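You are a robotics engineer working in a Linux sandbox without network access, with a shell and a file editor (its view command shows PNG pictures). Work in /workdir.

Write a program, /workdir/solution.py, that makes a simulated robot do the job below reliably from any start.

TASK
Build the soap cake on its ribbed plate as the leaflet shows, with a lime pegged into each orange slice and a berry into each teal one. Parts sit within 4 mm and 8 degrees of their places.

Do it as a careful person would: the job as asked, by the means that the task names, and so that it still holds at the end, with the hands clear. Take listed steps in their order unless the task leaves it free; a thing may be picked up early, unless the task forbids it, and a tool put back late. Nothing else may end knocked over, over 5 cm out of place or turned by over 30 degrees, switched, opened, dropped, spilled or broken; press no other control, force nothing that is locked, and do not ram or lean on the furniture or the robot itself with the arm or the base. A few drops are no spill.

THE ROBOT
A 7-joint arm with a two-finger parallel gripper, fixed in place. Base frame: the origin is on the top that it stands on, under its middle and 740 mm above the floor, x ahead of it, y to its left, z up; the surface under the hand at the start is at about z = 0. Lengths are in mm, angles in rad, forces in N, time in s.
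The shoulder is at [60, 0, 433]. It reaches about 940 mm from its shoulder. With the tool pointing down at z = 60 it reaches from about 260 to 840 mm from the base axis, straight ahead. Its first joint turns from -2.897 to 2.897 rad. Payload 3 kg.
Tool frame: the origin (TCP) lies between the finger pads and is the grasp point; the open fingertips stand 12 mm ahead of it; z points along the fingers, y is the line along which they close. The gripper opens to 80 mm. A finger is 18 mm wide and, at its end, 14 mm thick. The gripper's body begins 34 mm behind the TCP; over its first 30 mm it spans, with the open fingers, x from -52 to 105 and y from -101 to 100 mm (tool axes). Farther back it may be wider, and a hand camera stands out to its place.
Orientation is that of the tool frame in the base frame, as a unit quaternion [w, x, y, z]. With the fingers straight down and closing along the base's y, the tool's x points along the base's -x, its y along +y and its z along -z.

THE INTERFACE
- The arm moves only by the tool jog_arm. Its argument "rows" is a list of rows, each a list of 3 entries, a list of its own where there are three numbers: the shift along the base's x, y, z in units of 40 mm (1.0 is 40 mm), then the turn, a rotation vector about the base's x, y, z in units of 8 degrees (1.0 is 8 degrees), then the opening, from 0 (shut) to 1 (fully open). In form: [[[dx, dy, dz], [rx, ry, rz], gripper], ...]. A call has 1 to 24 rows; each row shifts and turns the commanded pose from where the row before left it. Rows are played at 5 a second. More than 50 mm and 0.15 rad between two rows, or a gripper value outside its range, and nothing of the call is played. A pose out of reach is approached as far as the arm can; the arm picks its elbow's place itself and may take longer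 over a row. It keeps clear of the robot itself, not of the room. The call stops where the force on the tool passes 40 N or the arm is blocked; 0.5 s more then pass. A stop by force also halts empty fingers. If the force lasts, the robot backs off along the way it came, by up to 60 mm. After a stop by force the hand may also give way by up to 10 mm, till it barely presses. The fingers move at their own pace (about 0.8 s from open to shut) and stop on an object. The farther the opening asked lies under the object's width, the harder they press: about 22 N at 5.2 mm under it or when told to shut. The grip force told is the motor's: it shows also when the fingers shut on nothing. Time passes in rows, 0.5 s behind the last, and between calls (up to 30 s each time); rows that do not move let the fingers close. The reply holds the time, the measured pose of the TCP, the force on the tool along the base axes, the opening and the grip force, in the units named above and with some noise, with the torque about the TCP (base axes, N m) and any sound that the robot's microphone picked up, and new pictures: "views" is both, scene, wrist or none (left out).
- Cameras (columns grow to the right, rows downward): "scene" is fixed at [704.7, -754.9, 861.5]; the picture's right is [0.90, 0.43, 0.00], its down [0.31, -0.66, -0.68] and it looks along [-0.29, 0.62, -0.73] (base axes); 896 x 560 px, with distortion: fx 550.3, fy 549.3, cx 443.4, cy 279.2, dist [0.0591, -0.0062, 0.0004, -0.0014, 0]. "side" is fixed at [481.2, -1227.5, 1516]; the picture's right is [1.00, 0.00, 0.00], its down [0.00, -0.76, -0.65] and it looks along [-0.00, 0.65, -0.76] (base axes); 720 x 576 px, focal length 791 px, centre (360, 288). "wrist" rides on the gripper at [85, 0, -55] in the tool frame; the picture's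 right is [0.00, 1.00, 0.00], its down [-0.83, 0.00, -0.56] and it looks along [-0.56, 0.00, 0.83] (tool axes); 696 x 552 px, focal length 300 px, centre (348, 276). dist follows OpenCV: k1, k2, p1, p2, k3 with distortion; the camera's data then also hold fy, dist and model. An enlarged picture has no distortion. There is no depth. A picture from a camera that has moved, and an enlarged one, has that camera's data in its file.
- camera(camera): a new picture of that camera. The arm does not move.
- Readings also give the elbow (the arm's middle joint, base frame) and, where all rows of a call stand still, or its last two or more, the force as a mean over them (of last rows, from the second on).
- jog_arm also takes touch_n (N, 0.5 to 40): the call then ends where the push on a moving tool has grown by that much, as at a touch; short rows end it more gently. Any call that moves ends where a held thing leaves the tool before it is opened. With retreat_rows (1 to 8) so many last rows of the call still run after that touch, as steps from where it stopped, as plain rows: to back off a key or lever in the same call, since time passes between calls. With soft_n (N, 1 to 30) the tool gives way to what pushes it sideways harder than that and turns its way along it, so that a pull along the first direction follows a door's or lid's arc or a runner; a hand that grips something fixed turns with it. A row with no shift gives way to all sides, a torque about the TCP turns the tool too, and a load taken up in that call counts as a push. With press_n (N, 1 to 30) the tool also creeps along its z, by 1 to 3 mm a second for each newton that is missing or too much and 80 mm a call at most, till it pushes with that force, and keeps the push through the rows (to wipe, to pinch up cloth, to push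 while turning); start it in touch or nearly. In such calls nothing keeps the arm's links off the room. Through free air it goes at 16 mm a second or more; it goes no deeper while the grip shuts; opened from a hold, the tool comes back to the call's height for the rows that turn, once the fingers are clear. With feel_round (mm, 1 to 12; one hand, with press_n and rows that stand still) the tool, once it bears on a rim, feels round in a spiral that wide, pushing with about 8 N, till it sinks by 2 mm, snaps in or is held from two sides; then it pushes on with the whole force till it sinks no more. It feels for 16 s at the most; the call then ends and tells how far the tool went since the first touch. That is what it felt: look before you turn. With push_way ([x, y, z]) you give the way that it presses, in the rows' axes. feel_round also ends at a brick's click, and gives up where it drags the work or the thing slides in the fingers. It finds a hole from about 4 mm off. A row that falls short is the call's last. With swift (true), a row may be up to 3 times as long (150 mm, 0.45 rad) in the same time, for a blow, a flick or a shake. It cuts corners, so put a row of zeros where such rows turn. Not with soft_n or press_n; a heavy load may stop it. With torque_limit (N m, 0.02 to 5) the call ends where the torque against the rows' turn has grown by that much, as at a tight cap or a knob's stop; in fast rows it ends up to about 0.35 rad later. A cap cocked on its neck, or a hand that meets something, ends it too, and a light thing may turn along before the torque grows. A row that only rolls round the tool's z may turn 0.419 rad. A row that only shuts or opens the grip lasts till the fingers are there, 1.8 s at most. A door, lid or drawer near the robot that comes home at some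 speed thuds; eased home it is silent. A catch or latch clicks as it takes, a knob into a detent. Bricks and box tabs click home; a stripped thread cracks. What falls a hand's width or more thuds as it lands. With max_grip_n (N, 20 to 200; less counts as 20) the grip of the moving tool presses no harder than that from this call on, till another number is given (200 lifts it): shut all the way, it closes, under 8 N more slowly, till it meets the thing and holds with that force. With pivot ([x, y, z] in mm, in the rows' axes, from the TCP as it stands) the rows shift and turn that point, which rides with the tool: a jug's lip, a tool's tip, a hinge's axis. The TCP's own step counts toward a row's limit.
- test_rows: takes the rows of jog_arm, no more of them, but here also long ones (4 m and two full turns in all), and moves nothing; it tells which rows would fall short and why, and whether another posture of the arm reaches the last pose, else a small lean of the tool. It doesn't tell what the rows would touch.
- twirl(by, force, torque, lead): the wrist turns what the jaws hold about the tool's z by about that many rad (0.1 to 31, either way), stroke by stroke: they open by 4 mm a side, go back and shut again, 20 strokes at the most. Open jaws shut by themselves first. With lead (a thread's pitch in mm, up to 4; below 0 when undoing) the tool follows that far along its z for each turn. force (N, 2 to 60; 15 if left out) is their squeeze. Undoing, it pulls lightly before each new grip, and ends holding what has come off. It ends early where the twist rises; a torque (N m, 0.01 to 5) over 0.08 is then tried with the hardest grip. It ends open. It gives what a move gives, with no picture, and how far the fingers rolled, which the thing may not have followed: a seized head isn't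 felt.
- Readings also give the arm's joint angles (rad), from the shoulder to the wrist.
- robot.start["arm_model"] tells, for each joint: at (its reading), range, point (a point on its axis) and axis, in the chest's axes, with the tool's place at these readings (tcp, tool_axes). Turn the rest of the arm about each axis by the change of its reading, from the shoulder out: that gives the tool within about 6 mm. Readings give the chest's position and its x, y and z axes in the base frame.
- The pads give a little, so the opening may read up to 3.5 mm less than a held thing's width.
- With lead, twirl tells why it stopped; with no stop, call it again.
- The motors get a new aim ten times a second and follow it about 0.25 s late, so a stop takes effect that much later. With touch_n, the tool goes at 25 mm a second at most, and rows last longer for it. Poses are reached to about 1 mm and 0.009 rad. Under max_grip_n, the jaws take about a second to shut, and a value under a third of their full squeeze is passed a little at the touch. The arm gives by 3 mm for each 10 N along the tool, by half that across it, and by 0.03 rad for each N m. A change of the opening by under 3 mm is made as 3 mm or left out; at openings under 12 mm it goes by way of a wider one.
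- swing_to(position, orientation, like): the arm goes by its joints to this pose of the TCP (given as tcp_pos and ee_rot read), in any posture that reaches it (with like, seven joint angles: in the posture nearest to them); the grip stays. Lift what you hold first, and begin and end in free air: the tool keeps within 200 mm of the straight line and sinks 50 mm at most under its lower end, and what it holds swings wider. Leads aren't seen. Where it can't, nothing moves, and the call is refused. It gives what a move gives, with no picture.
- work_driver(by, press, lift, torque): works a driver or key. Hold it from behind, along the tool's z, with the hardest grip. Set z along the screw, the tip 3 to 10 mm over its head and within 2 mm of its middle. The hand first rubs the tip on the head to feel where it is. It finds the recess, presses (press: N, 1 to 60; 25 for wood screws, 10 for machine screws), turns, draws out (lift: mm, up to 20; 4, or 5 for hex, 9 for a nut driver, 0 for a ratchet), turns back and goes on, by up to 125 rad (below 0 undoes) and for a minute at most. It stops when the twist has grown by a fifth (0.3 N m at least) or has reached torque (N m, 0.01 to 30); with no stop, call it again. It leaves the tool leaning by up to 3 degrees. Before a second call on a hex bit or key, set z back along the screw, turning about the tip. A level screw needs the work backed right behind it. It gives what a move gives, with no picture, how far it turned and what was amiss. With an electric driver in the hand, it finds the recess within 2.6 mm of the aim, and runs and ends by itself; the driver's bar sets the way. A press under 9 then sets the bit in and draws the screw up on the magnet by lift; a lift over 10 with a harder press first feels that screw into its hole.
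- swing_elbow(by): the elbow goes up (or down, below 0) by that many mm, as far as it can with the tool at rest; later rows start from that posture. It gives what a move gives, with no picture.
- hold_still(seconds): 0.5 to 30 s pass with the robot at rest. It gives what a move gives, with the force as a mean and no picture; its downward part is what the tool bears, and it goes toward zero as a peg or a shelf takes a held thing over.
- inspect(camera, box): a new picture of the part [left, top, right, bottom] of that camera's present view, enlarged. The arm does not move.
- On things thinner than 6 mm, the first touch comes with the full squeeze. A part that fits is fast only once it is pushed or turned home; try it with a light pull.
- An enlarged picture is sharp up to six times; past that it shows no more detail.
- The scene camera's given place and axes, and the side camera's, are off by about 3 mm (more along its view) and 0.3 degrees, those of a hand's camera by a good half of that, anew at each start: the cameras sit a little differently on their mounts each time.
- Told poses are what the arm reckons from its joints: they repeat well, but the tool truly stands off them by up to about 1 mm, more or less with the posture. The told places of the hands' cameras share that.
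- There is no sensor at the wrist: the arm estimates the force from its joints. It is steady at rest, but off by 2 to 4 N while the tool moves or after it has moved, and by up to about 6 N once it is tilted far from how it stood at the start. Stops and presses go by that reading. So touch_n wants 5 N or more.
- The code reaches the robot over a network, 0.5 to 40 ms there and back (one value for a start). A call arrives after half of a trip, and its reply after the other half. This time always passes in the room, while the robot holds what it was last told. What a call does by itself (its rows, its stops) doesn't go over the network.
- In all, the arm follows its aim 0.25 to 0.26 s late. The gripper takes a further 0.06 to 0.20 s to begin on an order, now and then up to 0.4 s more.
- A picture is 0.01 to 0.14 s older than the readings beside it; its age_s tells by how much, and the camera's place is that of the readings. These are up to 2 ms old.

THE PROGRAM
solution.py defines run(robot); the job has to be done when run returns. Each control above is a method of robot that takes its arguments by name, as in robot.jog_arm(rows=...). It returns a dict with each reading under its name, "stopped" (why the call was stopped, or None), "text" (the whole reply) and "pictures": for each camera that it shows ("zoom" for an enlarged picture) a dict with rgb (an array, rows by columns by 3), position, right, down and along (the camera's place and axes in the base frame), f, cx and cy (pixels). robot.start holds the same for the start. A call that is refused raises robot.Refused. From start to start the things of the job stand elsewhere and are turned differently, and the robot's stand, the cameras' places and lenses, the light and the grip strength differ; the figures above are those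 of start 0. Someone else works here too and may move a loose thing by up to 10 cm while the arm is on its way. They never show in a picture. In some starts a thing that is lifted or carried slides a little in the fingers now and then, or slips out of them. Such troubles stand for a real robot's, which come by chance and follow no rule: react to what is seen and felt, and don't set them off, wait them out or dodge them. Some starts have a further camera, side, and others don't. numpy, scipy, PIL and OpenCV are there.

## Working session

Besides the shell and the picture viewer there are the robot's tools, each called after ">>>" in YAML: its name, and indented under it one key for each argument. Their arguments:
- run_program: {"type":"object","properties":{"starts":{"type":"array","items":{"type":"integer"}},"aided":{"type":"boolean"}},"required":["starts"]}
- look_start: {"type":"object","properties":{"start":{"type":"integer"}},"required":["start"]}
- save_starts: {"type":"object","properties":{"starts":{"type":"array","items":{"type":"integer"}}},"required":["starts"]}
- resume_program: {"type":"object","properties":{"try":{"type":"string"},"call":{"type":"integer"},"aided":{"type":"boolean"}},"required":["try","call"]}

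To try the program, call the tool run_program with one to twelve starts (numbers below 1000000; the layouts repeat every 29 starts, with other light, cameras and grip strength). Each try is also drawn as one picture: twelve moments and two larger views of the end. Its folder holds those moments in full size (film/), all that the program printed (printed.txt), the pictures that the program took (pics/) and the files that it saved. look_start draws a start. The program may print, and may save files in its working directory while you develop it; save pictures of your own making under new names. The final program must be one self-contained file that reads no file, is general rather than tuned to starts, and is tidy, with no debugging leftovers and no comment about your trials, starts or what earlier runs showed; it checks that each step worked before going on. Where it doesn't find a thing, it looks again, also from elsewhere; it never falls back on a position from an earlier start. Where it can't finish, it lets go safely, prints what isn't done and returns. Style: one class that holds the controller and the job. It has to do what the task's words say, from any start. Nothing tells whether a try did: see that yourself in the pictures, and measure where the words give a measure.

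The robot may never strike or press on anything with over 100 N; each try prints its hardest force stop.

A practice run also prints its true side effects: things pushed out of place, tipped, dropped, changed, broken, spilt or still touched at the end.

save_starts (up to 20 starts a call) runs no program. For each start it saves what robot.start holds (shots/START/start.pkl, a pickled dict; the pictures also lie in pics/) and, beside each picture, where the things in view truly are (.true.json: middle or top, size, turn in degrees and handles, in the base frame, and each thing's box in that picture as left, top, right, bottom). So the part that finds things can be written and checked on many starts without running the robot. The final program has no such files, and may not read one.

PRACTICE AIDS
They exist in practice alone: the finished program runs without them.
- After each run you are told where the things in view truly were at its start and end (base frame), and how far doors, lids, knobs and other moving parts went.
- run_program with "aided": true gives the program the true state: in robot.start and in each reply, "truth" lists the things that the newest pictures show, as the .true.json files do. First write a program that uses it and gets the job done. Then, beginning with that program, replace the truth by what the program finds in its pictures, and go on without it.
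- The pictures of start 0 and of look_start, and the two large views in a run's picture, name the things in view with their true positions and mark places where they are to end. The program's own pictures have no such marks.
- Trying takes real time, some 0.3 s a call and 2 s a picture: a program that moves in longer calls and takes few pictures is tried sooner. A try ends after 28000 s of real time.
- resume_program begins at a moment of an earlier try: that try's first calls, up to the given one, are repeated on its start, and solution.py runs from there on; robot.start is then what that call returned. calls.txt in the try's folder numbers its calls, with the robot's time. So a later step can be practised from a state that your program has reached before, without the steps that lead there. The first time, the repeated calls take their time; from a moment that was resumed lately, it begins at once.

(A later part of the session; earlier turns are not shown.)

```bash
cd /workdir; cat src/4_grasp.py; sed -n 1,60p src/3_plan.py
```

```text
# ---------------------------------------------------------------- planning grasps

def farthest(points, axis):
    """The spot of a shape that lies farthest out along an axis."""
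    extent = points @ axis
    return points[extent > extent.max() - 0.3].mean(0)


def pinch(centre, axis, width, cost):
    """A way to pinch a part: the two spots that the pads touch, the line along which they close, and a cost."""
    axis = unit(np.array(axis))
    return centre + np.outer((-0.5, 0.5), width * axis), axis, cost


def lime_pinches():
    """By the faces, from tip to tip, or from the peg's end to the rind; a lime that lies flat is not quite level."""
    body, _, peg = SHAPES["lime"]
    faces = ((0, 29.5, 0), (9, 28, 1.5), (-9, 28, 1.5), (0, 32.5, 3), (8, 31, 4), (-8, 31, 4),
             (15, 26, 6), (-15, 26, 6), (17, 24.5, 9), (-17, 24.5, 9))
    lines = [pinch((0, y, z), X, 12.9 - abs(y) / 18, cost) for y, z, cost in faces]
    for skew, z in lattice(np.array([12, -12, 20, -20]) * DEG, (29.5, 32)):
        lines.append(pinch((0, 0, z), carry(turn(Z, skew), X), 12.9 + 18 * abs(np.sin(skew)), 12 * abs(skew) + z - 28))
    for axis in unit(lattice((0, 0.07, -0.07), [1], (0, 0.09, -0.09, 0.2, -0.2, 0.4, -0.4))):
        lines.append((np.array([farthest(body, -axis), farthest(body, axis)]), axis, 1 + 6 * abs(axis[1] * axis[2])))
    for axis in unit(lattice((0, 0.1, -0.1), (0, 0.27, -0.27, 0.58, -0.58, 1, -1), [1])):
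        lines.append((np.array([farthest(peg, -axis), farthest(body, axis)]), axis, 1 + 3 * axis[1] ** 2))
    return lines


def slice_pinches():
    """Top to bottom, across the wide end, from the narrow end or a flank to the far side, or corner to corner."""
    lines = [pinch((4, 0, 20), Z, 39.6, 0.3)]
    for z, extra in ((24.5, 0), (31, 0.2), (34.5, 0.5), (12, 0.6)):
        lines += [pinch((0, 0, z), X, 52.7, extra), pinch((20.7, 0, z), Y, 59, 1 + extra)]
        lines += [pinch((10.3, 4.3 * side, z), (0.382, 0.924 * side, 0), 54.5, 0.6 + extra) for side in (1, -1)]
    for side, z, angle in lattice((1, -1), (28, 36.5), (37, 40, 43.5)):
        corners = np.array([(-26.4, -10.05 * side, z), (20.7, 29.5 * side, z)])
        lines.append((corners, carry(turn(Z, side * angle * DEG), X), 6))
    return lines


def pinches(kind):
    if kind == "lime":
        return lime_pinches()
    if kind in SLICES:
        return slice_pinches()
    heights, width = {"core": ((51.7, 29), 54.3), "berry": ((22.5,), 19.8), "cream": ((19,), 32)}[kind]
    lines = [pinch((0, 0, z), axis, width, 0) for z in heights for axis in ring(1, 0, 20)[:10]]
    if kind == "berry":
        lines += [pinch((0, 0, 22.5), axis, 21, 2.5) for rise in (0.35, 0.7) for axis in ring(1, rise, 16)]
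        lines.append(pinch((0, 0, 16.5), Z, 33, 1.5))
    return lines


def grasp_table(kind, lines):
    """Grasps along lines, from every side and with various spots of the pads: the part's poses in the tool frame,
    the widths and the costs."""
    rim = lattice(np.linspace(-1, 1, 5), [0], [1]) * ((6.4, 0, 9.4) if kind == "lime" else (5, 0, 9))
    spots = np.r_[lattice((-5, 0, 5), [0], (0, 3.5, 6, 8)), lattice((-2.5, 2.5), [0], [8]), rim]
    turns = turn(Y, steps(144 if kind == "lime" else 96 if kind in SLICES else 48))[:, None] @ shift(-spots)
    holds, widths, costs = [], [], []
    for ends, axis, cost in lines:
        ahead = unit(np.cross(np.cross(axis, X if abs(axis[2]) > 0.7 else -Z), axis))
        tools = frame(np.cross(axis, ahead), axis, ahead, ends.mean(0)) @ turns
        options = np.linalg.inv([tools, tools @ turn(Z, np.pi)]).reshape(-1, 4, 4)
        on_pads = (np.abs(carry(options, ends)[..., ::2]) < PAD_REACH).all((1, 2))
        options = options[on_pads & (carry(options, CORNERS[kind])[..., 2].min(1) > -28)]
        holds.append(options.astype(np.float32))
        widths.append(np.full(len(options), (ends[1] - ends[0]) @ axis))
        offsets = (carry(options, ends) - PAD_MIDDLE)[..., ::2]
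        costs.append(cost + (length(offsets.mean(1)) / 7) ** 2 + 4 * np.maximum(length(offsets).max(1) - PAD_CORNER, 0))
    return np.concatenate(holds), np.concatenate(widths), np.concatenate(costs)


GRASPS = {kind: grasp_table(kind, pinches(kind)) for kind in RECIPE}
# Pinches far askew to a lime's faces, which may squeeze it out instead of turning it square.
SKEW_GRASPS = grasp_table("lime", [pinch((0, 0, 28.5), carry(turn(Z, skew * DEG), X), 0.8 * abs(skew), 0.4 * abs(skew))
                                   for skew in (28, -28, 35, -35)])
# Ways to straddle a lime's rind that are too high to hold it, but low enough to push it.
STRADDLES = grasp_table("lime", [pinch((0, 0, z), carry(turn(Z, skew * DEG), Y), 47, 2 * z + abs(skew))
                                 for skew, z in lattice((15, -15, 21, -21, 27, -27), np.arange(22, 28))])


def squared(kind, hold, width):
    """The hold and the width once the fingers have closed: they turn a lime's faces square to the pads."""
    if kind != "lime" or abs(hold[1, 0]) < 0.8:
        return hold, width
    axis = np.cross(hold[:3, 0], Y) * np.sign(hold[1, 0])
    return turned_in_place(kind, hold, unit(axis) * np.arcsin(length(axis))), min(width, 12.9)


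def hand_room(ground, tools, opening, margin, stride=1):
    """How far the hand could sink before it came too near to the height map or to the robot's own body."""
    fingers, body = carry(tools, finger_points(opening, stride)), carry(tools, BODY_SKIN[::2 * stride - 1])
    room = np.minimum(headroom(ground, fingers, margin), headroom(ground, body, margin + 5) - margin / 5)
    room -= FINGER_GAP
    return np.minimum(room, hand_body_room(tools, opening, stride))


def lean_cost(tools):
    """Grows as the hand leans, most where one finger or the camera gets low."""
    lean, slant, camera_dip = np.pi - tilt(tools), np.abs(tools[..., 2, 1]), np.maximum(-tools[..., 2, 0], 0)
    cost = (lean / (45 * DEG)) ** 2 + (slant / 0.3) ** 2 + 0.6 * camera_dip
    return np.where((lean < 82 * DEG) & (slant < 0.43), cost, np.inf)


def drop_cost(height):
    """Grows with the height over its goal at which a part is let go."""
    height = np.maximum(height, 0)
    return 0.1 * height + (height / 6) ** 2


def rough_costs(maps, tools, widths, drop):
    """Quick costs of hand poses, infinite for those that are plainly blocked or out of reach."""
    span = carry(tools, -207 * Z) - SHOULDER
    axial = (span * tools[:, :3, 2]).sum(1)
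    stretch = np.hypot(axial, np.sqrt(length(span) ** 2 - axial ** 2) - 88)
    facing = (unit(span * [1, 1, 0]) * tools[:, :3, 0]).sum(1)
    costs = lean_cost(tools) + (np.maximum(stretch - 675, 0) / 22) ** 2 + 0.05 * (1 + facing)
    costs[stretch > 716] = np.inf
    misgivings = sum(np.maximum(4 - length(carry(tools, 40 * np.eye(3)) - carry(failed, 40 * np.eye(3))).max(1) / 5, 0)
                     for failed in maps.failed)
    costs += np.where(misgivings < 7, misgivings, np.inf)
    hopeful = np.flatnonzero(np.isfinite(costs))
    for first in range(0, len(hopeful), 2000):
        batch = hopeful[first:first + 2000]
        room = hand_room(maps.low, tools[batch], np.broadcast_to(widths, costs.shape)[batch] + 6, 1, 7)
        costs[batch[room < -drop]] = np.inf
    return costs


def on_way(way, heights):
    """The shifts at given heights on a way, which is given by its shifts from the lowest up."""
    return np.stack([np.interp(heights, way[:, 2], way[:, axis]) for axis in (0, 1)] + [heights], -1)


def ways_out(maps, tool, opening, load, up, slants):
    """Clear ways from a pose to a hover over it, plumb or slanting away from the robot."""
    points = hand_points(opening, load)
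    lift = max(HOVER, TRAVEL_GAP - headroom(maps.high, carry(tool, points), TRAVEL_MARGIN))
    aside, heights = unit(np.cross(tool[:3, 1], Z)), lift * np.linspace(0.1, 1, 20) ** 2
    aside *= np.sign(aside @ (tool[:3, 3] - SHOULDER))
    for low, high in slants:
        way = np.cumsum([0 * up, LAST_STRETCH * (up + low * aside), (lift - LAST_STRETCH) * (up + high * aside)], 0)
        tools = shift(on_way(way, heights)) @ tool
        path = carry(tools, points)
        if hand_body_room(tools, opening).min() < 0 or body_room(path[5:]).min() < BODY_GAP:
            continue
        if not way[:, :2].any() or (all(headroom(maps.low, path, 2) > np.minimum(heights - 2, FINGER_GAP))
                                    and headroom(maps.high, path[-1], TRAVEL_MARGIN) > 4):
            yield way


def approach(maps, tool, width, load, drop=0, free=False):
    """How the hand comes down to a pose, or to within a drop of it: plumb or, if free to, aslant. None if it cannot."""
    # Fingers that close along a slope need a wider opening to pass a part on a plumb way.
    plumb_gap = 5 + 2 * (12 - load[:, 2].min()) * abs(tool[2, 1] / tool[2, 2])
    options = []
    for cost, margin, gap in ((0, 7, 26), (0.15, 6, 14), (0.5, 4, 10), (1.0, 2, 8), (2.0, 1, 6)):
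        opening = min(width + gap, 80)
        raised = max(-hand_room(maps.low, tool, np.array([width, opening]), margin).min(), 0)
        if raised <= drop and (free or opening - width >= plumb_gap):
            options.append((cost + drop_cost(raised), opening, raised))
    if not options:
        return None
    cost, opening, raised = min(options)
    tool = shift(Z * raised) @ tool
    up = Z if opening - width >= plumb_gap else (Z - tool[2, 1] * tool[:3, 1]) / (1 - tool[2, 1] ** 2)
    lows = clear_postures(maps.low, tool, maps.near)[:9:2]
    for way in ways_out(maps, tool, opening, load, up, SLANTS if free else SLANTS[:1]) if len(lows) else ():
        for joints in lows:
            hover = best_posture(maps.high, shift(way[-1]) @ tool, joints, 3.0)
            if hover is None:
                break
            change = np.abs(hover - joints).max()
            if change < 1.3:
                cost += 0.5 * awkwardness(joints) + length(way[-1, :2]) / way[-1, 2] + 8 * max(change - 0.6, 0)
                return Record(tool=tool, opening=opening, raised=raised, way=way, hover=hover, cost=cost)
    return None


def make_goals(poses, drop, give=0.0, floor=-np.inf):
    """Poses for a part, the height and the lean at which it may be let go, and the level of a top under the fingers."""
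    return Record(poses=poses, drop=drop, give=give, floor=floor)


def tippings(goals):
    """The angles by which a part may be off its goal about the pinch line when it is let go, and their costs."""
    shares = np.linspace(-1, 1, 7) if goals.give else np.zeros(1)
    return shares * goals.give, 2 * shares ** 2


def delivery_costs(holds, goals):
    """The least that it can cost to let go of a part at the goals, for each of many holds."""
    least, grasps = np.full(len(holds), np.inf), np.linalg.inv(holds)
    for angle, extra in zip(*tippings(goals)):
        tools = goals.poses[0] @ turn(holds[:, 1, :3] * angle) @ grasps
        raised = goals.floor + FINGER_GAP - tools[:, 2, 3] + np.abs(tools[:, 2, :3]) @ (9, 0, 12)
        least = np.where(raised <= goals.drop, np.minimum(least, lean_cost(tools) + drop_cost(raised) + extra), least)
    return least


def delivery_options(maps, kind, hold, width, goals):
    """The most promising poses in which a held part could be let go, each with a quick cost."""
    angles, extras = tippings(goals)
    poses = goals.poses @ turn(hold[1, :3], angles)[:, None]
    lowest = (poses[..., 2, :3] @ CORNERS[kind].T).min(-1)
    poses = (shift((lowest[len(angles) // 2] - lowest)[..., None] * Z) @ poses).reshape(-1, 4, 4)
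    costs = rough_costs(maps, poses @ np.linalg.inv(hold), width, goals.drop) + np.repeat(extras, len(goals.poses))
    return [(poses[index], costs[index]) for index in np.argsort(costs)[:24] if np.isfinite(costs[index])]


def best_delivery(maps, kind, hold, width, goals, options=None):
    """The cheapest approach that brings a held part to one of the goals, or None."""
    best = None
    for pose, cost in options or delivery_options(maps, kind, hold, width, goals):
        if best and cost > best.cost - 0.1:
            break
        option = approach(maps, pose @ np.linalg.inv(hold), width, carry(hold, CORNERS[kind]), goals.drop)
        if option and (best is None or option.cost + cost < best.cost):
            best = Record(**{**vars(option), "cost": option.cost + cost}, goal=pose)
    return best


def best_pick(maps, kind, pose, goals, grasps=None):
    """The cheapest approach to a part with a grasp that can also bring it to one of the goals, or None."""
    if not len(goals.poses):
        return None
    holds, widths, costs = grasps or GRASPS[kind]
    usable = np.isfinite(lean_cost(pose[:3, :3] @ np.swapaxes(holds[:, :3, :3], 1, 2)))
    holds, widths, costs = holds[usable].astype(float), widths[usable], costs[usable]
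    later = delivery_costs(holds, goals)
    holds, widths, costs, later = (values[np.isfinite(later)] for values in (holds, widths, costs, later))
    tools = pose @ np.linalg.inv(holds)
    costs = costs + rough_costs(maps, tools, widths, 0)
    best, patience = None, 400
    for index in np.argsort(costs + later)[:np.isfinite(costs).sum()]:
        if patience < 0 or best and costs[index] + later[index] > best.cost - 0.3:
            break
        roomy = hand_room(maps.low, tools[index], widths[index] + 6, 1) >= 0
        closed = squared(kind, holds[index], widths[index])
        options = roomy and delivery_options(maps, kind, *closed, goals)
        pick = options and approach(maps, tools[index], widths[index], carry(holds[index], CORNERS[kind]), free=True)
        delivery = pick and best_delivery(maps, kind, *closed, goals, options)
        patience -= (1 if options else 0.1) * (10 if best else 1)
        if delivery and (best is None or costs[index] + pick.cost + delivery.cost < best.cost):
            best = Record(**{**vars(pick), "cost": costs[index] + pick.cost + delivery.cost},
                          hold=holds[index], width=widths[index], goals=goals, delivery=delivery, grasps=grasps)
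    return best


def free_spots(maps):
    """A few places on the mat, within easy reach, away from the cake and with the most room round them."""
    level = maps.low.height[::5, ::5]
    places = maps.low.origin + 5 * np.moveaxis(np.indices(level.shape), 0, -1)
    flat, room = (5 * cv2.distanceTransform(mask.astype(np.uint8), cv2.DIST_L2, 5)
                  for mask in (level == MAT_TOP, level <= MAT_TOP))
    score = np.minimum(room, 130) - 0.5 * np.maximum(np.abs(length(places - SHOULDER[:2]) - 470) - 100, 0)
    score[(flat < 42) | (length(places - maps.plate[:2, 3]) < CAKE_SHADOW + 15)] = -np.inf
    spots = []
    while len(spots) < 3 and np.isfinite(score.max()):
        spots.append(np.r_[places.reshape(-1, 2)[score.argmax()], MAT_TOP])
        score[length(places - spots[-1][:2]) < 70] = -np.inf
    return np.array(spots).reshape(-1, 3)


def resting_goals(kind, rest, spots, give=0.0):
    """Goals for a part that is to rest in a given way on one of the spots, with several headings."""
    lying = rest @ shift(-MIDDLE[kind])
    lying = shift(-Z * carry(lying, CORNERS[kind])[:, 2].min()) @ lying
    poses = (shift(spots)[:, None] @ turn(Z, steps(8)) @ lying).reshape(-1, 4, 4)
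    return make_goals(poses, TABLE_DROP, give)


def table_goals(maps, kind, most_tilt):
    """Goals for laying a part on the mat, the most upright first; a lying one may be let go at a lean."""
    spots = free_spots(maps)
    for rest in RESTS[kind]:
        for roll in steps(10 if kind in ROUND and tilt(rest) > 0 else 2 if kind == "lime" else 1):
            if tilt(rest) < most_tilt:
                yield resting_goals(kind, rest @ turn(Z, roll), spots, TABLE_GIVE * (abs(rest[0, 2]) > 0.5))


def last_resort_goals(maps, kind, hold):
    """Goals for a part that hangs askew in the fingers: it is set on the mat as it is, and left to settle."""
    yield resting_goals(kind, turn(X, np.pi) @ shift(-hold[:3, 3]) @ hold, free_spots(maps), TABLE_GIVE)


def variants(kind, pose):
    """The poses in which a part looks the same as in the given one."""
    return pose @ turn(Z, steps(36 if kind in ROUND else 2 if kind == "lime" else 1))


def sits_in(part, slot):
    return (part.kind == slot.kind and length(middle(part.kind, part.pose) - middle(slot.kind, slot.pose)) < 3
            and tilt(part.pose) < 6 * DEG and (slot.base is not None or part.pose[2, 3] < slot.pose[2, 3] + 1.3)
            and (variants(slot.kind, slot.pose)[:, :3, 0] @ part.pose[:3, 0]).max() > np.cos(6 * DEG))


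def is_vacant(ground, slot):
    body = SHAPES[slot.kind][0]
    inner = np.concatenate([body * [share, share, 1] for share in (0.1, 0.35, 0.6, 0.8)])
    return headroom(ground, carry(slot.pose, inner), 0) > -6


def blank_ground(centre, level):
    """A flat height map, a cell to the mm."""
    return Record(origin=np.round(centre[:2]) - 750, height=np.full((1500, 1500), level, np.float32), grown={})


def with_parts(ground, parts):
    """A copy of a height map with these parts on it."""
    ground = Record(origin=ground.origin, height=ground.height.copy(), grown={})
    for part in parts:
        for piece in SHAPES[part.kind]:
            paint(ground, carry(part.pose, piece))
    return ground


def slab(size, top):
    return lattice((-size[0] / 2, size[0] / 2), (-size[1] / 2, size[1] / 2), (0, top))


def leaflet_pieces(views):
    """The leaflet's plane (positive in front), and pieces that wrap it and bar the wall behind it."""
    points = find_leaflet(views)
    if len(points) < 25:
        raise RuntimeError("the leaflet is not to be seen")
    centre = points.mean(0)
    normal = np.linalg.svd(points - centre, full_matrices=False)[2][2]
    normal = normal * np.sign(normal[2])
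    across, front = unit(np.cross(Z, normal)), unit(normal * [1, 1, 0])
    slope = normal[2] / (normal @ front)
    foot = frame(front, across, Z, centre * [1, 1, 0] + front * slope * centre[2])
    low, high = np.percentile((points - centre) @ across, (0.5, 99.5))
    offsets, contrast = np.arange(high - LEAFLET_HALF + 15, low + LEAFLET_HALF - 15), 0
    for view in views:
        for side in (1, -1):
            edge = lattice([0], offsets + side * LEAFLET_HALF, np.arange(20, 220, 5))
            edge[:, 0] = -slope * edge[:, 2]
            inner, outer = (project(view, carry(foot, edge + Y * side * step))[0] for step in (-4, 4))
            pixels = np.array([inner, outer])
            shown = (in_picture(view, pixels) * sample(uncovered(view), pixels)).min(0)
            contrast -= (np.clip(np.diff(sample(brightness(view), pixels), axis=0)[0], -0.2, 0.2) * shown)
    foot = foot @ shift(Y * offsets[contrast.reshape(len(offsets), -1).sum(1).argmax()] if len(offsets) else 0 * Y)
    back = -slope * LEAFLET_TOP
    sheet = [[x, y, z] for x, z in ((3, 0), (back + 3, LEAFLET_TOP), (back - 30, LEAFLET_TOP), (back - 30, 0))
             for y in (-LEAFLET_HALF - 6, LEAFLET_HALF + 6)]
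    wall = lattice((back - 260, back - 48), (-900, 900), (0, 900))
    return np.r_[normal, -normal @ centre], [carry(foot, sheet), carry(foot, wall)]


def in_sight(ground, place, eye):
    """Whether nothing but the thing at a place stands between it and an eye."""
    ray = place + np.arange(45, 250, 3)[:, None] * unit(eye - place)
    return min(headroom(ground, ray, 1), body_room(ray)) > 8


def worth_a_view(spot, eye, ground):
    way = unit(eye - spot.place)
    return (length(eye - spot.place) < 480 and way[2] > 0.5 and len(spot.views) < 4
            and in_sight(ground, spot.place, eye)
            and all(way @ unit(view.camera[:3, 3] - spot.place) < np.cos(14 * DEG) for view in spot.views))
```

```bash
cd /workdir; sed -n 1,130p src/5_robot.py; cat tmp/holds.py tmp/holds2.py
```

```text
# ---------------------------------------------------------------- the controller

class CakeBuilder:
    """Drives the arm and does the job. A RuntimeError is a setback: the step is given up and planned anew."""

    def __init__(self, robot):
        self.robot, self.reading = robot, robot.start
        self.command = 80.0
        self.gains, self.correction = 1.0, np.eye(4)
        self.mount = np.linalg.inv(self.tool) @ make_view(robot.start["pictures"]["wrist"]).told
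        self.plate = self.mat = self.leaflet = self.furniture = self.load = None
        self.parts, self.slots, self.failed = [], [], []
        self.searches, self.unsure = 0, False

    # ------------------------------------------------------------ moving

    @property
    def tool(self):
        w, x, y, z = self.reading["ee_rot"]
        return frame(*Rotation.from_quat([x, y, z, w]).as_matrix().T, self.reading["tcp_pos"])

    @property
    def joints(self):
        return np.array(self.reading["joint angles"])

    def rest(self, seconds=0.5):
        self.reading = self.robot.hold_still(seconds=seconds)

        self.command = float(np.clip(opening, 0, 80))
        self.reading = self.robot.jog_arm(rows=[[[0, 0, 0], [0, 0, 0], self.command / 80]], max_grip_n=GRIP_FORCE)

    def rows_to(self, goal, step):
        move, twist = goal[:3, 3] - self.tool[:3, 3], turn_between(self.tool, goal)
        count = int(np.ceil(max(length(move) / step, length(twist) / 0.1, 1)))
        return [[(move / count / 40).tolist(), (twist / count / (8 * DEG)).tolist(), self.command / 80]] * count

    def glide(self, goal, step=30.0, **guard):
        """Moves straight to a pose by so many mm a row. False if the move was stopped on the way."""
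        rows = self.rows_to(goal, step)
        for first in range(0, len(rows), 24):
            self.reading = self.robot.jog_arm(rows=rows[first:first + 24], **guard)
            if self.reading["stopped"]:
                return False
        return True

    def swing(self, joints, splits=3):
        """Goes to a near posture by the joints; a stretch that is refused is halved, and at last taken straight.

        False if the arm was stopped or has strayed from its way.
        """
        tool = arm_frames(joints)[2]
        x, y, z, w = Rotation.from_matrix(tool[:3, :3]).as_quat()
        try:
            self.reading = self.robot.swing_to(position=tool[:3, 3].tolist(), orientation=[w, x, y, z],
                                               like=joints.tolist())
        except self.robot.Refused:
            if splits:
                return self.swing((self.joints + joints) / 2, splits - 1) and self.swing(joints, splits - 1)
            self.glide(tool, 12)
        return not self.reading["stopped"] and np.abs(self.joints - joints).max() < 0.2

    def load_lost(self):
        return "left the tool" in (self.reading["stopped"] or "")

    def ground(self, without=()):
        """Height map of the furniture and the known parts."""
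        return with_parts(self.furniture, besides(self.parts, without))

    def airspace(self):
        """Height map that the travelling arm stays over: it also clears the stand and parts not yet found."""
        ground = self.ground()
        np.maximum(ground.height, TRAVEL_FLOOR, out=ground.height)
        paint(ground, lattice(*STAND))
        return ground

    def carried_points(self):
        return hand_points(self.reading["width"], carry(self.load.hold, CORNERS[self.load.kind]) if self.load else [])

    def rise(self, airspace, points):
        """Lifts the hand clear of everything on the table: plumb or, where the arm cannot do that, aslant."""
        away = unit((self.tool[:3, 3] - SHOULDER) * [1, 1, 0])
        for slant, bearing in np.r_[[(0, 0)], lattice((0.3, 0.7, 1.5), (0, 0.8, -0.8, np.pi)), [(0, 0)] * 2]:
            lift = TRAVEL_GAP - headroom(airspace, carry(self.tool, points), TRAVEL_MARGIN)
            if lift < 3:
                return
            move = min(lift, 300) * (Z + slant * carry(turn(Z, bearing), away))
            tools = shift(np.linspace(0, 1, 30)[:, None] ** 2 * move) @ self.tool
            room = headroom(self.ground(), carry(tools, points), 2) if slant else [0]
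            if min(room) >= min(room[0], FINGER_GAP) and not self.glide(tools[-1]) and self.load:
                raise RuntimeError(self.reading["stopped"])
        if lift > TRAVEL_GAP:
            raise RuntimeError("the hand cannot rise")

    def follow(self, way):
        """Swings through postures in short stretches, till the arm strays. From a bump it backs off and up."""
        for first, last in zip([self.joints] + way, way):
            count = int(np.ceil(max((np.abs(last - first) / LONGEST_SWING).max(), 0.1)))
            for joints in np.linspace(first, last, count + 1)[1:]:
                start = self.joints
                on_course, reason = self.swing(joints), self.reading["stopped"]
                if reason and not self.load_lost() and self.swing(start):
                    self.withdraw(Z * HOVER)
                if reason:
                    raise RuntimeError(reason)
                if not on_course:
                    return

    def travel(self, joints):
        """Rises, then swings to a posture by a way that stays clear; where the arm strays, the way is planned anew."""
        airspace, points, goal = self.airspace(), self.carried_points(), arm_frames(joints)[2]
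        for _ in range(4):
            self.rise(airspace, points)
            way = clear_way(airspace, self.joints, joints, points)
            if way is None:
                break
            self.follow(way)
            if length((self.tool - goal)[:3, 3]) < 10 and length(turn_between(self.tool, goal)) < 0.1:
                return
        raise RuntimeError("no clear way for the arm")

    # ------------------------------------------------------------ looking

    def view_of(self, reply, name):
        view = make_view(reply["pictures"][name], self.gains)
        view.camera, view.tool = view.told @ self.correction, view.told @ np.linalg.inv(self.mount)
        view.opening = self.reading["width"]
        return view

    def look(self):
"""statistics of holds and their outcomes"""
from st import *
import re,sys,collections
body=SHAPES['lime'][0]
rows=[]
for d in sorted(glob.glob('/workdir/runs/0*_start*')):
    run,s=d.split('/')[-1].split('_start')
    if run not in sys.argv[1].split(',') or not glob.glob(d+'/log.txt'): continue
    L=open(d+'/log.txt').read().split('\n')
    for i,l in enumerate(L):
        m=re.search(r'PICK (\w+) \[(.*?)\] t(\d+) h(\S+) cost (\S+).*? w(\d+)/(\d+) \[(.*?)\] lean (\d+) cam (\S+) sl (\S+)',l)
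        if not m: continue
        out,hold,closed='ok',None,None
        for k in L[i+1:]:
            if 'PICK' in k: break
            if 'closed' in k and closed is None: closed=float(k.split()[2])
            h=re.search(r'check_load \w+ #(\d+)',k)
            if h and hold is None: hold=int(h[1])
            for w in ('missed','slipped','slid'):
                if w in k and out in('ok','slid'): out=w
        if closed is None: continue
        kind,mid,t,w,tcp=m[1],np.array(m[2].split(),float),int(m[3]),int(m[6]),np.array(m[8].split(),float)
        rows.append((run,s,l.split()[0],kind,t,w,float(m[5]),int(m[9]),m[11],tcp-mid,out,closed))
def cls(r):
    kind,t,w,off=r[3],r[4],r[5],r[9]
    if kind=='lime' and w>42 and t<10:
        o=off+[0,0,3.6]; return f'lime tips standing d{int(length(o)//1.0) if length(o)>7 else 7}'
    if kind=='lime': return f"lime {'tips' if w>42 else 'peg' if w>24 else 'faces'} t{0 if t<20 else 90 if t<150 else 180}"
    if kind in SLICES: return f'slice w{w} dz{int(off[2]//5*5)}'
    return f'{kind} w{w} t{int(t>20)}'
C=collections.defaultdict(collections.Counter)
for r in rows: C[cls(r)][r[10]]+=1
for k in sorted(C): print(k,dict(C[k]))
for r in rows:
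    if r[10]=='missed': print(*r)
print()
for r in rows:
    if cls(r)=='lime tips t90' and r[10]!='ok' or cls(r).startswith('lime tips standing'): print(*r)
print(collections.Counter((r[0]) for r in rows if cls(r)=='lime tips t90'))
"""planned holds of tip and peg pinches, with outcomes"""
import sys,re,glob,types,pickle,numpy as np,cv2
run=sys.argv[1]
ds=sorted(glob.glob(f'/workdir/runs/{run}_start*'))
cake=types.ModuleType('cake'); exec(open(ds[0]+'/cake_used.py').read(),cake.__dict__); sys.modules['cake']=cake
from st import *
run=sys.argv[1]
body=SHAPES['lime'][0]
tipsl=np.array([farthest(body,-Y),farthest(body,Y)])
for d in ds:
    s=d.split('start')[1]
    L=open(d+'/log.txt').read().split('\n')
    for i,l in enumerate(L):
        m=re.search(r'PICK lime \[(.*?)\] t(\d+) h(\S+) cost (\S+).*? w(4[3-7])/.*#(\d+)',l)
        if not m: continue
        out,closed,short='ok',None,None
        for k in L[i+1:]:
            if 'PICK' in k: break
            if 'closed' in k and closed is None: closed=float(k.split()[2])
            if 'short' in k and short is None: short=k.split('short')[1].split()[0]
            for w in ('missed','slipped','slid'):
                if w in k and out in('ok','slid'): out=w
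        if closed is None: continue
        b=state(run,s,int(m[6])); part,p=b.next_pick()
        print(run,s,l.split()[0],'t'+m[2],m[4],f'{p.cost:.1f}',carry(p.hold,tipsl)[:,::2].ravel().round(1),'axis',p.hold[1,:3].round(2),'normal',p.hold[:3,0].round(2)[::2],'dl',int(180-np.degrees(tilt(p.delivery.tool))),'short',short,out,flush=True)
```

```bash
cd /workdir/tmp; python holds.py 044,045,047,050 2>&1 | cut -c1-170 | head -90; grep -n "PAD_\|FINGER_GAP\|TOUCH_FORCE\|GRIP_FORCE" ../src/1_base.py ../src/3_plan.py | head -20
```

```text
berry w20 t0 {'ok': 153, 'missed': 1}
berry w20 t1 {'ok': 15}
berry w21 t1 {'ok': 8}
core w54 t0 {'ok': 45, 'slid': 1, 'slipped': 2}
cream w32 t0 {'ok': 38}
cream w32 t1 {'ok': 2, 'slid': 1}
lime faces t0 {'ok': 168, 'missed': 1, 'slid': 1}
lime peg t0 {'missed': 1, 'ok': 1}
lime peg t90 {'ok': 23, 'slid': 1}
lime tips standing d11 {'ok': 2, 'missed': 2}
lime tips standing d12 {'ok': 1}
lime tips standing d9 {'ok': 3}
lime tips t180 {'slid': 1}
lime tips t90 {'slipped': 9, 'ok': 27, 'missed': 2, 'slid': 1}
slice w40 dz-5 {'ok': 12}
slice w40 dz0 {'ok': 1}
slice w53 dz10 {'ok': 22, 'slipped': 1}
slice w53 dz15 {'ok': 78, 'slipped': 2, 'slid': 3, 'missed': 1}
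slice w53 dz20 {'ok': 16, 'slid': 2}
slice w53 dz5 {'ok': 221, 'slipped': 5, 'missed': 1}
slice w54 dz0 {'ok': 1}
slice w54 dz10 {'ok': 6, 'missed': 1}
slice w54 dz15 {'ok': 6}
slice w54 dz20 {'ok': 2}
slice w54 dz5 {'ok': 24, 'slipped': 2}
slice w59 dz15 {'ok': 3, 'slid': 2}
slice w59 dz20 {'ok': 5, 'slid': 1}
slice w61 dz20 {'ok': 3}
slice w61 dz25 {'ok': 3}
044 211 699 lime 0 12 7.6 63 -0 [ -7.9 -17.4  13.1] missed 0.0
044 214 800 lime 98 46 7.7 8 0 [ 1.  -1.1  8.2] missed 0.0
045 219 714 lime 0 28 18.4 53 0 [ 8.   5.7 15.6] missed 0.0
045 221 709 lime 93 46 6.3 10 -0 [ 3.  -3.3  7.2] missed 0.6
045 225 545 teal 0 53 1.5 8 0 [ 0.6  0.6 16.9] missed 0.0
047 229 912 berry 0 20 3.9 30 0 [ 3.   0.7 11. ] missed 0.0
047 234 880 lime 0 46 9.1 40 0 [ 9.4 -5.4  0.8] missed 0.0
047 235 169 orange 14 54 3.7 31 2 [10.6 -1.8 14.6] missed 0.0
050 244 312 orange 0 53 0.1 0 -0 [ 0.2 -0.3  8.3] missed 0.0
050 250 799 lime 0 46 4.9 35 -0 [ 1.7 -1.8  7.3] missed 0.0

044 205 777 lime 92 46 6.3 17 -0 [-0.2  6.8  6.8] slipped 45.9
044 205 1070 lime 0 46 9.1 40 0 [ 9.8 -5.1  0.7] ok 45.9
044 211 759 lime 92 46 7.0 9 -0 [-3.   2.9  6.7] slipped 45.8
044 214 669 lime 96 46 12.0 4 -4 [-0.7  2.2  9.9] slipped 46.0
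044 214 800 lime 98 46 7.7 8 0 [ 1.  -1.1  8.2] missed 0.0
044 214 850 lime 91 46 6.7 11 0 [ 2.7 -3.1  7. ] slipped 46.0
044 215 936 lime 0 46 6.4 25 0 [ 6.  -1.4  3.8] ok 45.8
045 221 543 lime 95 46 1.9 3 0 [-6.8  3.7  6.1] slipped 45.8
045 221 667 lime 92 46 6.2 12 -0 [-0.4 -3.8  6.8] slipped 45.8
045 221 709 lime 93 46 6.3 10 -0 [ 3.  -3.3  7.2] missed 0.6
045 226 758 lime 94 46 6.2 12 0 [-2.8 -2.8  7. ] slipped 45.7
047 231 780 lime 0 46 4.0 23 -0 [-2.6  0.7  8.9] ok 46.0
047 233 581 lime 0 46 6.9 28 0 [5.5 0.2 4.4] ok 45.9
047 234 880 lime 0 46 9.1 40 0 [ 9.4 -5.4  0.8] missed 0.0
047 240 644 lime 97 46 7.3 7 0 [ 0.  -3.3  7.4] slipped 45.6
047 240 700 lime 99 46 7.7 9 1 [ 0.1 -1.7  8. ] slid 45.6
047 240 761 lime 98 46 7.7 8 -0 [-1.5 -0.2  8.4] slipped 45.6
050 244 788 lime 0 46 6.2 25 0 [ 5.5 -1.3  3.7] ok 46.0
050 248 607 lime 0 46 4.9 23 -0 [-1.8  0.4  7.3] ok 46.0
050 250 799 lime 0 46 4.9 35 -0 [ 1.7 -1.8  7.3] missed 0.0
Counter({'044': 13, '045': 11, '050': 8, '047': 7})
../src/1_base.py:187:PAD_MIDDLE, PAD_REACH, PAD_CORNER = 3.5 * Z, (6.7, 9.8), 7.5
../src/3_plan.py:68:GRIP_FORCE = 25
../src/3_plan.py:72:FINGER_GAP, HOVER, TABLE_DROP, PEG_DROP = 1.0, 48.0, 3.0, 9.0
../src/3_plan.py:79:TOUCH_FORCE, EMPTY_WIDTH = 8, 4
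```

```bash
cd /workdir/tmp; timeout 500 python holds2.py 050 2>&1 | cut -c1-200
```

```text
050 243 548 t92 6.7 6.7 [-1.9  9.5 -2.6  6.4] axis [-0.07 -1.    0.  ] normal [0.22 0.97] dl 72 short 0.7 ok
050 244 644 t94 7.0 7.0 [-2.5  6.4 -1.9  9.5] axis [ 0.07 -1.    0.  ] normal [0.17 0.98] dl 74 short -0.9 ok
050 244 788 t0 6.2 6.2 [-4.1  8.4 -1.2  7.1] axis [ 0.07 -1.   -0.  ] normal [ 0.9  -0.42] dl 20 short -0.2 ok
050 245 175 t100 3.2 3.2 [-0.5  4.5 -0.1  7.6] axis [-0.07  1.   -0.  ] normal [0.13 0.99] dl 2 short 0.3 ok
050 245 602 t100 7.8 7.8 [-2.2  6.4 -2.2  9.6] axis [ 0.07 -1.    0.  ] normal [-0.  1.] dl 79 short 0.6 ok
050 248 607 t0 4.9 4.9 [5. 8. 5. 8.] axis [0. 1. 0.] normal [-0.92  0.38] dl 17 short -0.2 ok
050 249 620 t95 6.9 6.9 [-2.5  6.4 -1.9  9.5] axis [ 0.07 -1.    0.  ] normal [0.17 0.98] dl 74 short 0.2 ok
050 250 612 t94 1.9 1.9 [-5.1  7.6 -5.5  4.5] axis [0.07 1.   0.  ] normal [0.13 0.99] dl 3 short -0.0 ok
050 250 667 t93 6.8 6.8 [-1.9  9.5 -2.5  6.4] axis [-0.07 -1.    0.  ] normal [0.17 0.98] dl 74 short 0.2 ok
050 250 799 t0 4.9 4.9 [-3.2  9.4 -3.2  9.4] axis [0. 1. 0.] normal [-0.82 -0.57] dl 30 short 0.4 missed
050 251 547 t92 6.7 6.7 [-1.9  9.5 -2.5  6.4] axis [-0.07 -1.    0.  ] normal [0.17 0.98] dl 74 short -0.6 ok
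```

```bash
cd /workdir; sed -n 170,292p src/1_base.py; sed -n 60,146p src/3_plan.py
```

```text
def distance_between(kind, one, other):
    """The farthest that any point of a part moves from one pose to the other."""
    return length(carry(one, CORNERS[kind]) - carry(other, CORNERS[kind])).max()


# ---------------------------------------------------------------- the robot

SHOULDER = np.array([60.0, 0, 433])
# The joints' ranges, cut down so that the arm does not lean far back, fold right up or flip its wrist.
LIMITS = np.array([[-2.862, 2.862], [-0.95, 1.727], [-2.862, 2.862], [0.105, 3.0],
                   [-2.25, 2.25], [-0.575, 3.124], [-3.647, 2.076]])
# The slab that the robot stands on and the boss on its front are boxes; its column is given by heights and radii.
STAND, BOSS = np.array([(-197, 148), (-128, 215), (65, 98)]), np.array([(60, 155), (-19, 19), (120, 160)])
COLUMN = ((65, 98, 170, 260), (55, 92, 82, 93))
MAST = np.array([-169, 180])
BODY_GAP, FINGER_BODY_GAP, HOUSING_GAP, MAST_GAP = 4.4, 11, 136, 92
PAD_MIDDLE, PAD_REACH, PAD_CORNER = 3.5 * Z, (6.7, 9.8), 7.5
# Boxes in the tool frame; a finger's y counts from its pad's face.
FINGER_BOXES = (((-9, 9), (0, 14), (-5, 12)), ((-10, 10), (3, 20), (-13, -5)), ((-10.5, 10.5), (7, 26), (-34, -13)))
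BODY_BOXES = (((-19, 19), (-102, 102), (-50, -34)), ((-27, 27), (-102, 102), (-105, -50)),
              ((-52, -20), (-16, 16), (-82, -45)), ((-42, 42), (-88, 105), (-160, -105)))
# The camera and its stalk: middle, pitch and half sizes.
CAMERA_BOXES = (((92.3, 0, -65.8), -34 * DEG, (13, 13, 12)), ((57, 0, -84), -20 * DEG, (29, 6, 6)))
WRIST_BALLS = (((0, 0, 0), 62), ((0, 75, 0), 55), ((0, -75, 0), 55),
               ((-88, 0, -42), 56), ((-88, 0, 0), 58), ((-88, 0, 50), 50))
FINGER_SKIN = np.concatenate([skin(box, 4.5) for box in FINGER_BOXES])
BODY_SKIN = np.concatenate([skin(box, 14) for box in BODY_BOXES]
                           + [carry(shift(centre) @ turn(Y, pitch), skin(np.outer(half, (-1, 1)), 13))
                              for centre, pitch, half in CAMERA_BOXES])
BOWL = lathe([(np.cos(a), -np.sin(a)) for a in np.arange(0, 91, 15) * DEG], 20)


def finger_points(opening, stride=1):
    one = FINGER_SKIN[::stride] + Y * np.asarray(opening)[..., None, None] / 2
    return np.concatenate([one, one * [1, -1, 1]], -2)


def upright_axes(tool):
    """Axes with z up and y along the line on which the fingers close."""
    return frame(np.cross(tool[:3, 1], Z), tool[:3, 1], Z, (0, 0, 0))


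def hand_points(width, load):
    """The hand and the points of its load, in the tool frame."""
    return np.concatenate([BODY_SKIN, finger_points(width, 3), np.reshape(load, (-1, 3))])


def arm_frames(joints):
    """The frames of the elbow, the wrist and the tool at these joint angles."""
    q = np.moveaxis(np.asarray(joints, float), -1, 0)
    elbow = shift(SHOULDER) @ turn(Z, q[0]) @ turn(Y, q[1]) @ turn(Z, q[2]) @ shift([82.5, 0, 316]) @ turn(Y, q[3])
    wrist = elbow @ shift([-82.5, 0, 384]) @ turn(Z, q[4]) @ turn(Y, q[5])
    return elbow, wrist, wrist @ shift([-88, 0, 207]) @ turn(Z, q[6])


def arm_points(joints):
    """The undersides of balls that wrap the forearm and the wrist."""
    elbow, wrist, _ = arm_frames(joints)
    balls = [(carry(wrist, centre), radius) for centre, radius in WRIST_BALLS]
    balls += [(carry(elbow, (-82.5, 0, z)), 85) for z in (60, 170, 280)]
    return np.concatenate([centre[..., None, :] + radius * BOWL for centre, radius in balls], -2)


def body_room(points):
    """How far, up to 40 mm, the nearest of the points (the last axis but one) lies from the robot's own body."""
    room, near = np.full(points.shape[:-1], 40.0), points[..., 0] < STAND[0, 1] + 45
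    points = points[near]
    column = np.hypot(length(points[:, :2] - SHOULDER[:2]), np.maximum(points[:, 2] - SHOULDER[2], 0))
    boxes = [length(points - np.clip(points, *box.T)) for box in (STAND, BOSS)]
    room[near] = np.min([column - np.interp(points[:, 2], *COLUMN), *boxes], 0)
    return np.minimum(room.min(-1), 40)


def hand_body_room(tools, opening, stride=1):
    """How much farther the hand stays from the robot's own body than it has to."""
    return np.minimum(body_room(carry(tools, finger_points(opening, stride))) - FINGER_BODY_GAP,
                      body_room(carry(tools, BODY_SKIN[::2 * stride - 1])) - BODY_GAP)


def arm_body_room(joints):
    """The room to spare from the arm to the body, the elbow to the mast and the wrist's housing to the shoulder's."""
    elbow, wrist, _ = arm_frames(joints)
    shoulder = shift(SHOULDER) @ turn(Z, joints[..., 0])
    housing = carry(np.linalg.inv(shoulder) @ wrist, 100 * Y)
    upper_arm = carry(shoulder @ turn(Y, joints[..., 1]), 250 * Z), carry(elbow, 55 * Y), carry(elbow, -55 * Y)
    return np.min([body_room(arm_points(joints)) - BODY_GAP,
                   *(length(point[..., :2] - MAST) - MAST_GAP for point in upper_arm),
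                   length(housing - np.clip(housing, -60 * Y, 80 * Y)) - HOUSING_GAP], 0)


def postures(tool):
    """Joint angles that reach a tool pose, for many settings of the last joint."""
    q7 = np.linspace(LIMITS[6, 0], LIMITS[6, 1], 300)
    wrist = tool @ turn(Z, -q7) @ shift([88, 0, -207])
    span = np.einsum("nji,nj->ni", wrist[:, :3, :3], wrist[:, :3, 3] - SHOULDER)
    upper, lower = np.hypot(82.5, 316), np.hypot(82.5, 384)
    bend = ((span ** 2).sum(1) - upper ** 2 - lower ** 2) / (2 * upper * lower)
    q4 = np.arccos(np.clip(bend, -1, 1)) + np.arctan2(82.5, 316) + np.arctan2(82.5, 384)
    across, along = 82.5 * np.cos(q4) - 316 * np.sin(q4) - 82.5, 82.5 * np.sin(q4) + 316 * np.cos(q4) + 384
    sine = -span[:, 1] / across
    valid = (np.abs(bend) < 0.9995) & (np.abs(sine) < 1)
    if not valid.any():
        return np.empty((0, 7))
    q5 = np.arcsin(sine[valid])
    q5, twice = np.r_[q5, np.copysign(np.pi, q5) - q5], np.tile(np.flatnonzero(valid), 2)
    q7, wrist, span, q4, across, along = (a[twice] for a in (q7, wrist, span, q4, across, along))
    q6 = np.arctan2(across * np.cos(q5), along) - np.arctan2(span[:, 0], span[:, 2])
    q6 = (q6 + 1.8) % (2 * np.pi) - 1.8
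    top = wrist @ turn(Y, -q6) @ turn(Z, -q5) @ turn(Y, -q4)
    found = np.concatenate([np.c_[np.arctan2(side * top[:, 1, 2], side * top[:, 0, 2]), side * tilt(top),
                                  np.arctan2(side * top[:, 2, 1], -side * top[:, 2, 0]), q4, q5, q6, q7]
                            for side in (1, -1)])
    return found[((found > LIMITS[:, 0] + 0.04) & (found < LIMITS[:, 1] - 0.04)).all(1)]


def awkwardness(joints):
    """Low for postures with the elbow up, the wrist straight and every joint away from its limits."""
    room = np.minimum(joints - LIMITS[:, 0], LIMITS[:, 1] - joints)
    return (0.5 * joints[..., 2] ** 2 + 0.15 * joints[..., 4] ** 2 + 20 * (np.maximum(0, 0.3 - room) ** 2).sum(-1)
            + 8 * np.maximum(0, 0.9 - joints[..., 3]) ** 2 + 4 * np.maximum(0, np.abs(joints[..., 4]) - 1.35))



def well_seen(spot):
    ways = np.array([unit(view.camera[:3, 3] - spot.place) for view in spot.views])
    return len(ways) > 2 and (ways @ ways.T).min() < np.cos(30 * DEG)


# ---------------------------------------------------------------- planning

GRIP_FORCE = 25
LEAFLET_HALF, LEAFLET_TOP = 210, 275
TRAVEL_FLOOR, TRAVEL_GAP, TRAVEL_MARGIN = 75.0, 14.0, 12
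LONGEST_SWING = (1, 1, 1, 1, 1.3, 1.3, 2)
FINGER_GAP, HOVER, TABLE_DROP, PEG_DROP = 1.0, 48.0, 3.0, 9.0
# By how much a part may lean when it is let go: lying on the mat, and with its peg in a hole.
TABLE_GIVE, PEG_GIVE = 21 * DEG, 15 * DEG
# The cake keeps the hand from what lies this near to its middle.
CAKE_SHADOW = 170
# The slants at which the hand may come down, each for the last stretch and for the way over it; plumb first.
SLANTS, LAST_STRETCH = ((0, 0), (0, 0.25), (0, 0.6), (0, 1.2), (0.85, 0.85)), 6
TOUCH_FORCE, EMPTY_WIDTH = 8, 4
MOST_IDLE_STEPS, MOST_DELIVERIES = 36, 3
# Offsets at which a part is tried in its seat: slices and the core, then toppings.
NUDGES = ([(0, 0), (0.8, 1), (0.8, -1), (-1, 0), (2, 0), (-0.6, 1.8), (-0.6, -1.8), (1.6, 2.3), (1.6, -2.3), (0.5, 0)],
          [(0, 0), (2, 0), (-2, 0), (0, 2), (0, -2), (4, 0), (-4, 0)])


def cake_slots(plate):
    """The eighteen places of the cake; a topping's place is the hole of its base."""
    slots = [Record(kind=SLICES[index % 2], base=None,
                    pose=plate @ turn(Z, angle) @ shift([SLICE_RADIUS, 0, PLATE_FLOOR]))
             for index, angle in enumerate(steps(8))]
    slots.append(Record(kind="core", base=None, pose=plate @ shift(Z * PLATE_FLOOR)))
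    topping = {"orange": "lime", "teal": "berry", "core": "cream"}
    return slots + [Record(kind=topping[base.kind], base=base,
                           pose=base.pose @ shift(HOLES[base.kind] - Z * PEG_LENGTH) @ turn(Z, np.pi / 2))
                    for base in slots]


def clear_postures(ground, tool, near, stickiness=0.03):
    """Postures for a tool pose that keep the arm off the height map; easy ones that are like a given one first."""
    options = postures(tool)
    if not len(options):
        return options
    order = np.argsort(awkwardness(options) + stickiness * ((options - near) ** 2).sum(1))
    options = options[order[np.unique((np.linspace(0, 1, 30) ** 1.5 * (len(order) - 1)).astype(int))]]
    return options[(headroom(ground, arm_points(options), TRAVEL_MARGIN) > 8) & (arm_body_room(options) > 0)]


def best_posture(ground, tool, near, stickiness=0.03):
    return next(iter(clear_postures(ground, tool, near, stickiness)), None)


def way_is_clear(ground, way, points):
    """Whether swings through postures keep hand, load and arm over the height map; the ends may be a little tight."""
    joints = np.concatenate([np.linspace(a, b, int(np.abs(b - a).max() / 0.03) + 7) for a, b in zip(way, way[1:])])
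    points, arm = carry(arm_frames(joints)[2], points), arm_points(joints)
    room = np.min([headroom(ground, points, TRAVEL_MARGIN), headroom(ground, arm, TRAVEL_MARGIN) + 10,
                   body_room(points) - BODY_GAP, arm_body_room(joints)], 0)
    return (room > np.minimum(np.clip(room[-1] - 2, -2, 4), room[0] - 2 + 0.5 * np.arange(len(room)))).all()


def clear_way(ground, start, goal, points):
    """A list of postures that leads clear from one to another, straight or by way of others; or None."""
    def raised(joints, z):
        tool = arm_frames(joints)[2]
        lifted = best_posture(ground, shift(Z * max(z - tool[2, 3], 0)) @ tool, joints, 3.0)
        return joints if lifted is None else lifted

    def homed(joints):
        place = arm_frames(joints)[2][:3, 3] - SHOULDER
        return np.array([np.arctan2(place[1], place[0]), -0.2, 0, 2.4, 0, 0.94, joints[6]])

    def candidates():
        yield [goal]
        for z in (200, 300, 400):
            ends = [raised(start, z), raised(goal, z)]
            yield from ([ends[0], goal], [ends[1], goal], ends + [goal])
        yield [raised(start, 300), homed(start), homed(goal), raised(goal, 300), goal]
        chance = np.random.default_rng(0)
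        for spread in np.linspace(0.1, 0.5, 200):
            shares = np.sort(chance.random((chance.integers(1, 3), 1)), 0)
            bends = start + shares * (goal - start) + chance.normal(0, spread, (len(shares), 7))
            yield [*np.clip(bends, LIMITS[:, 0] + 0.1, LIMITS[:, 1] - 0.1), goal]

    return next((way for way in candidates() if way_is_clear(ground, [start] + way, points)), None)
```

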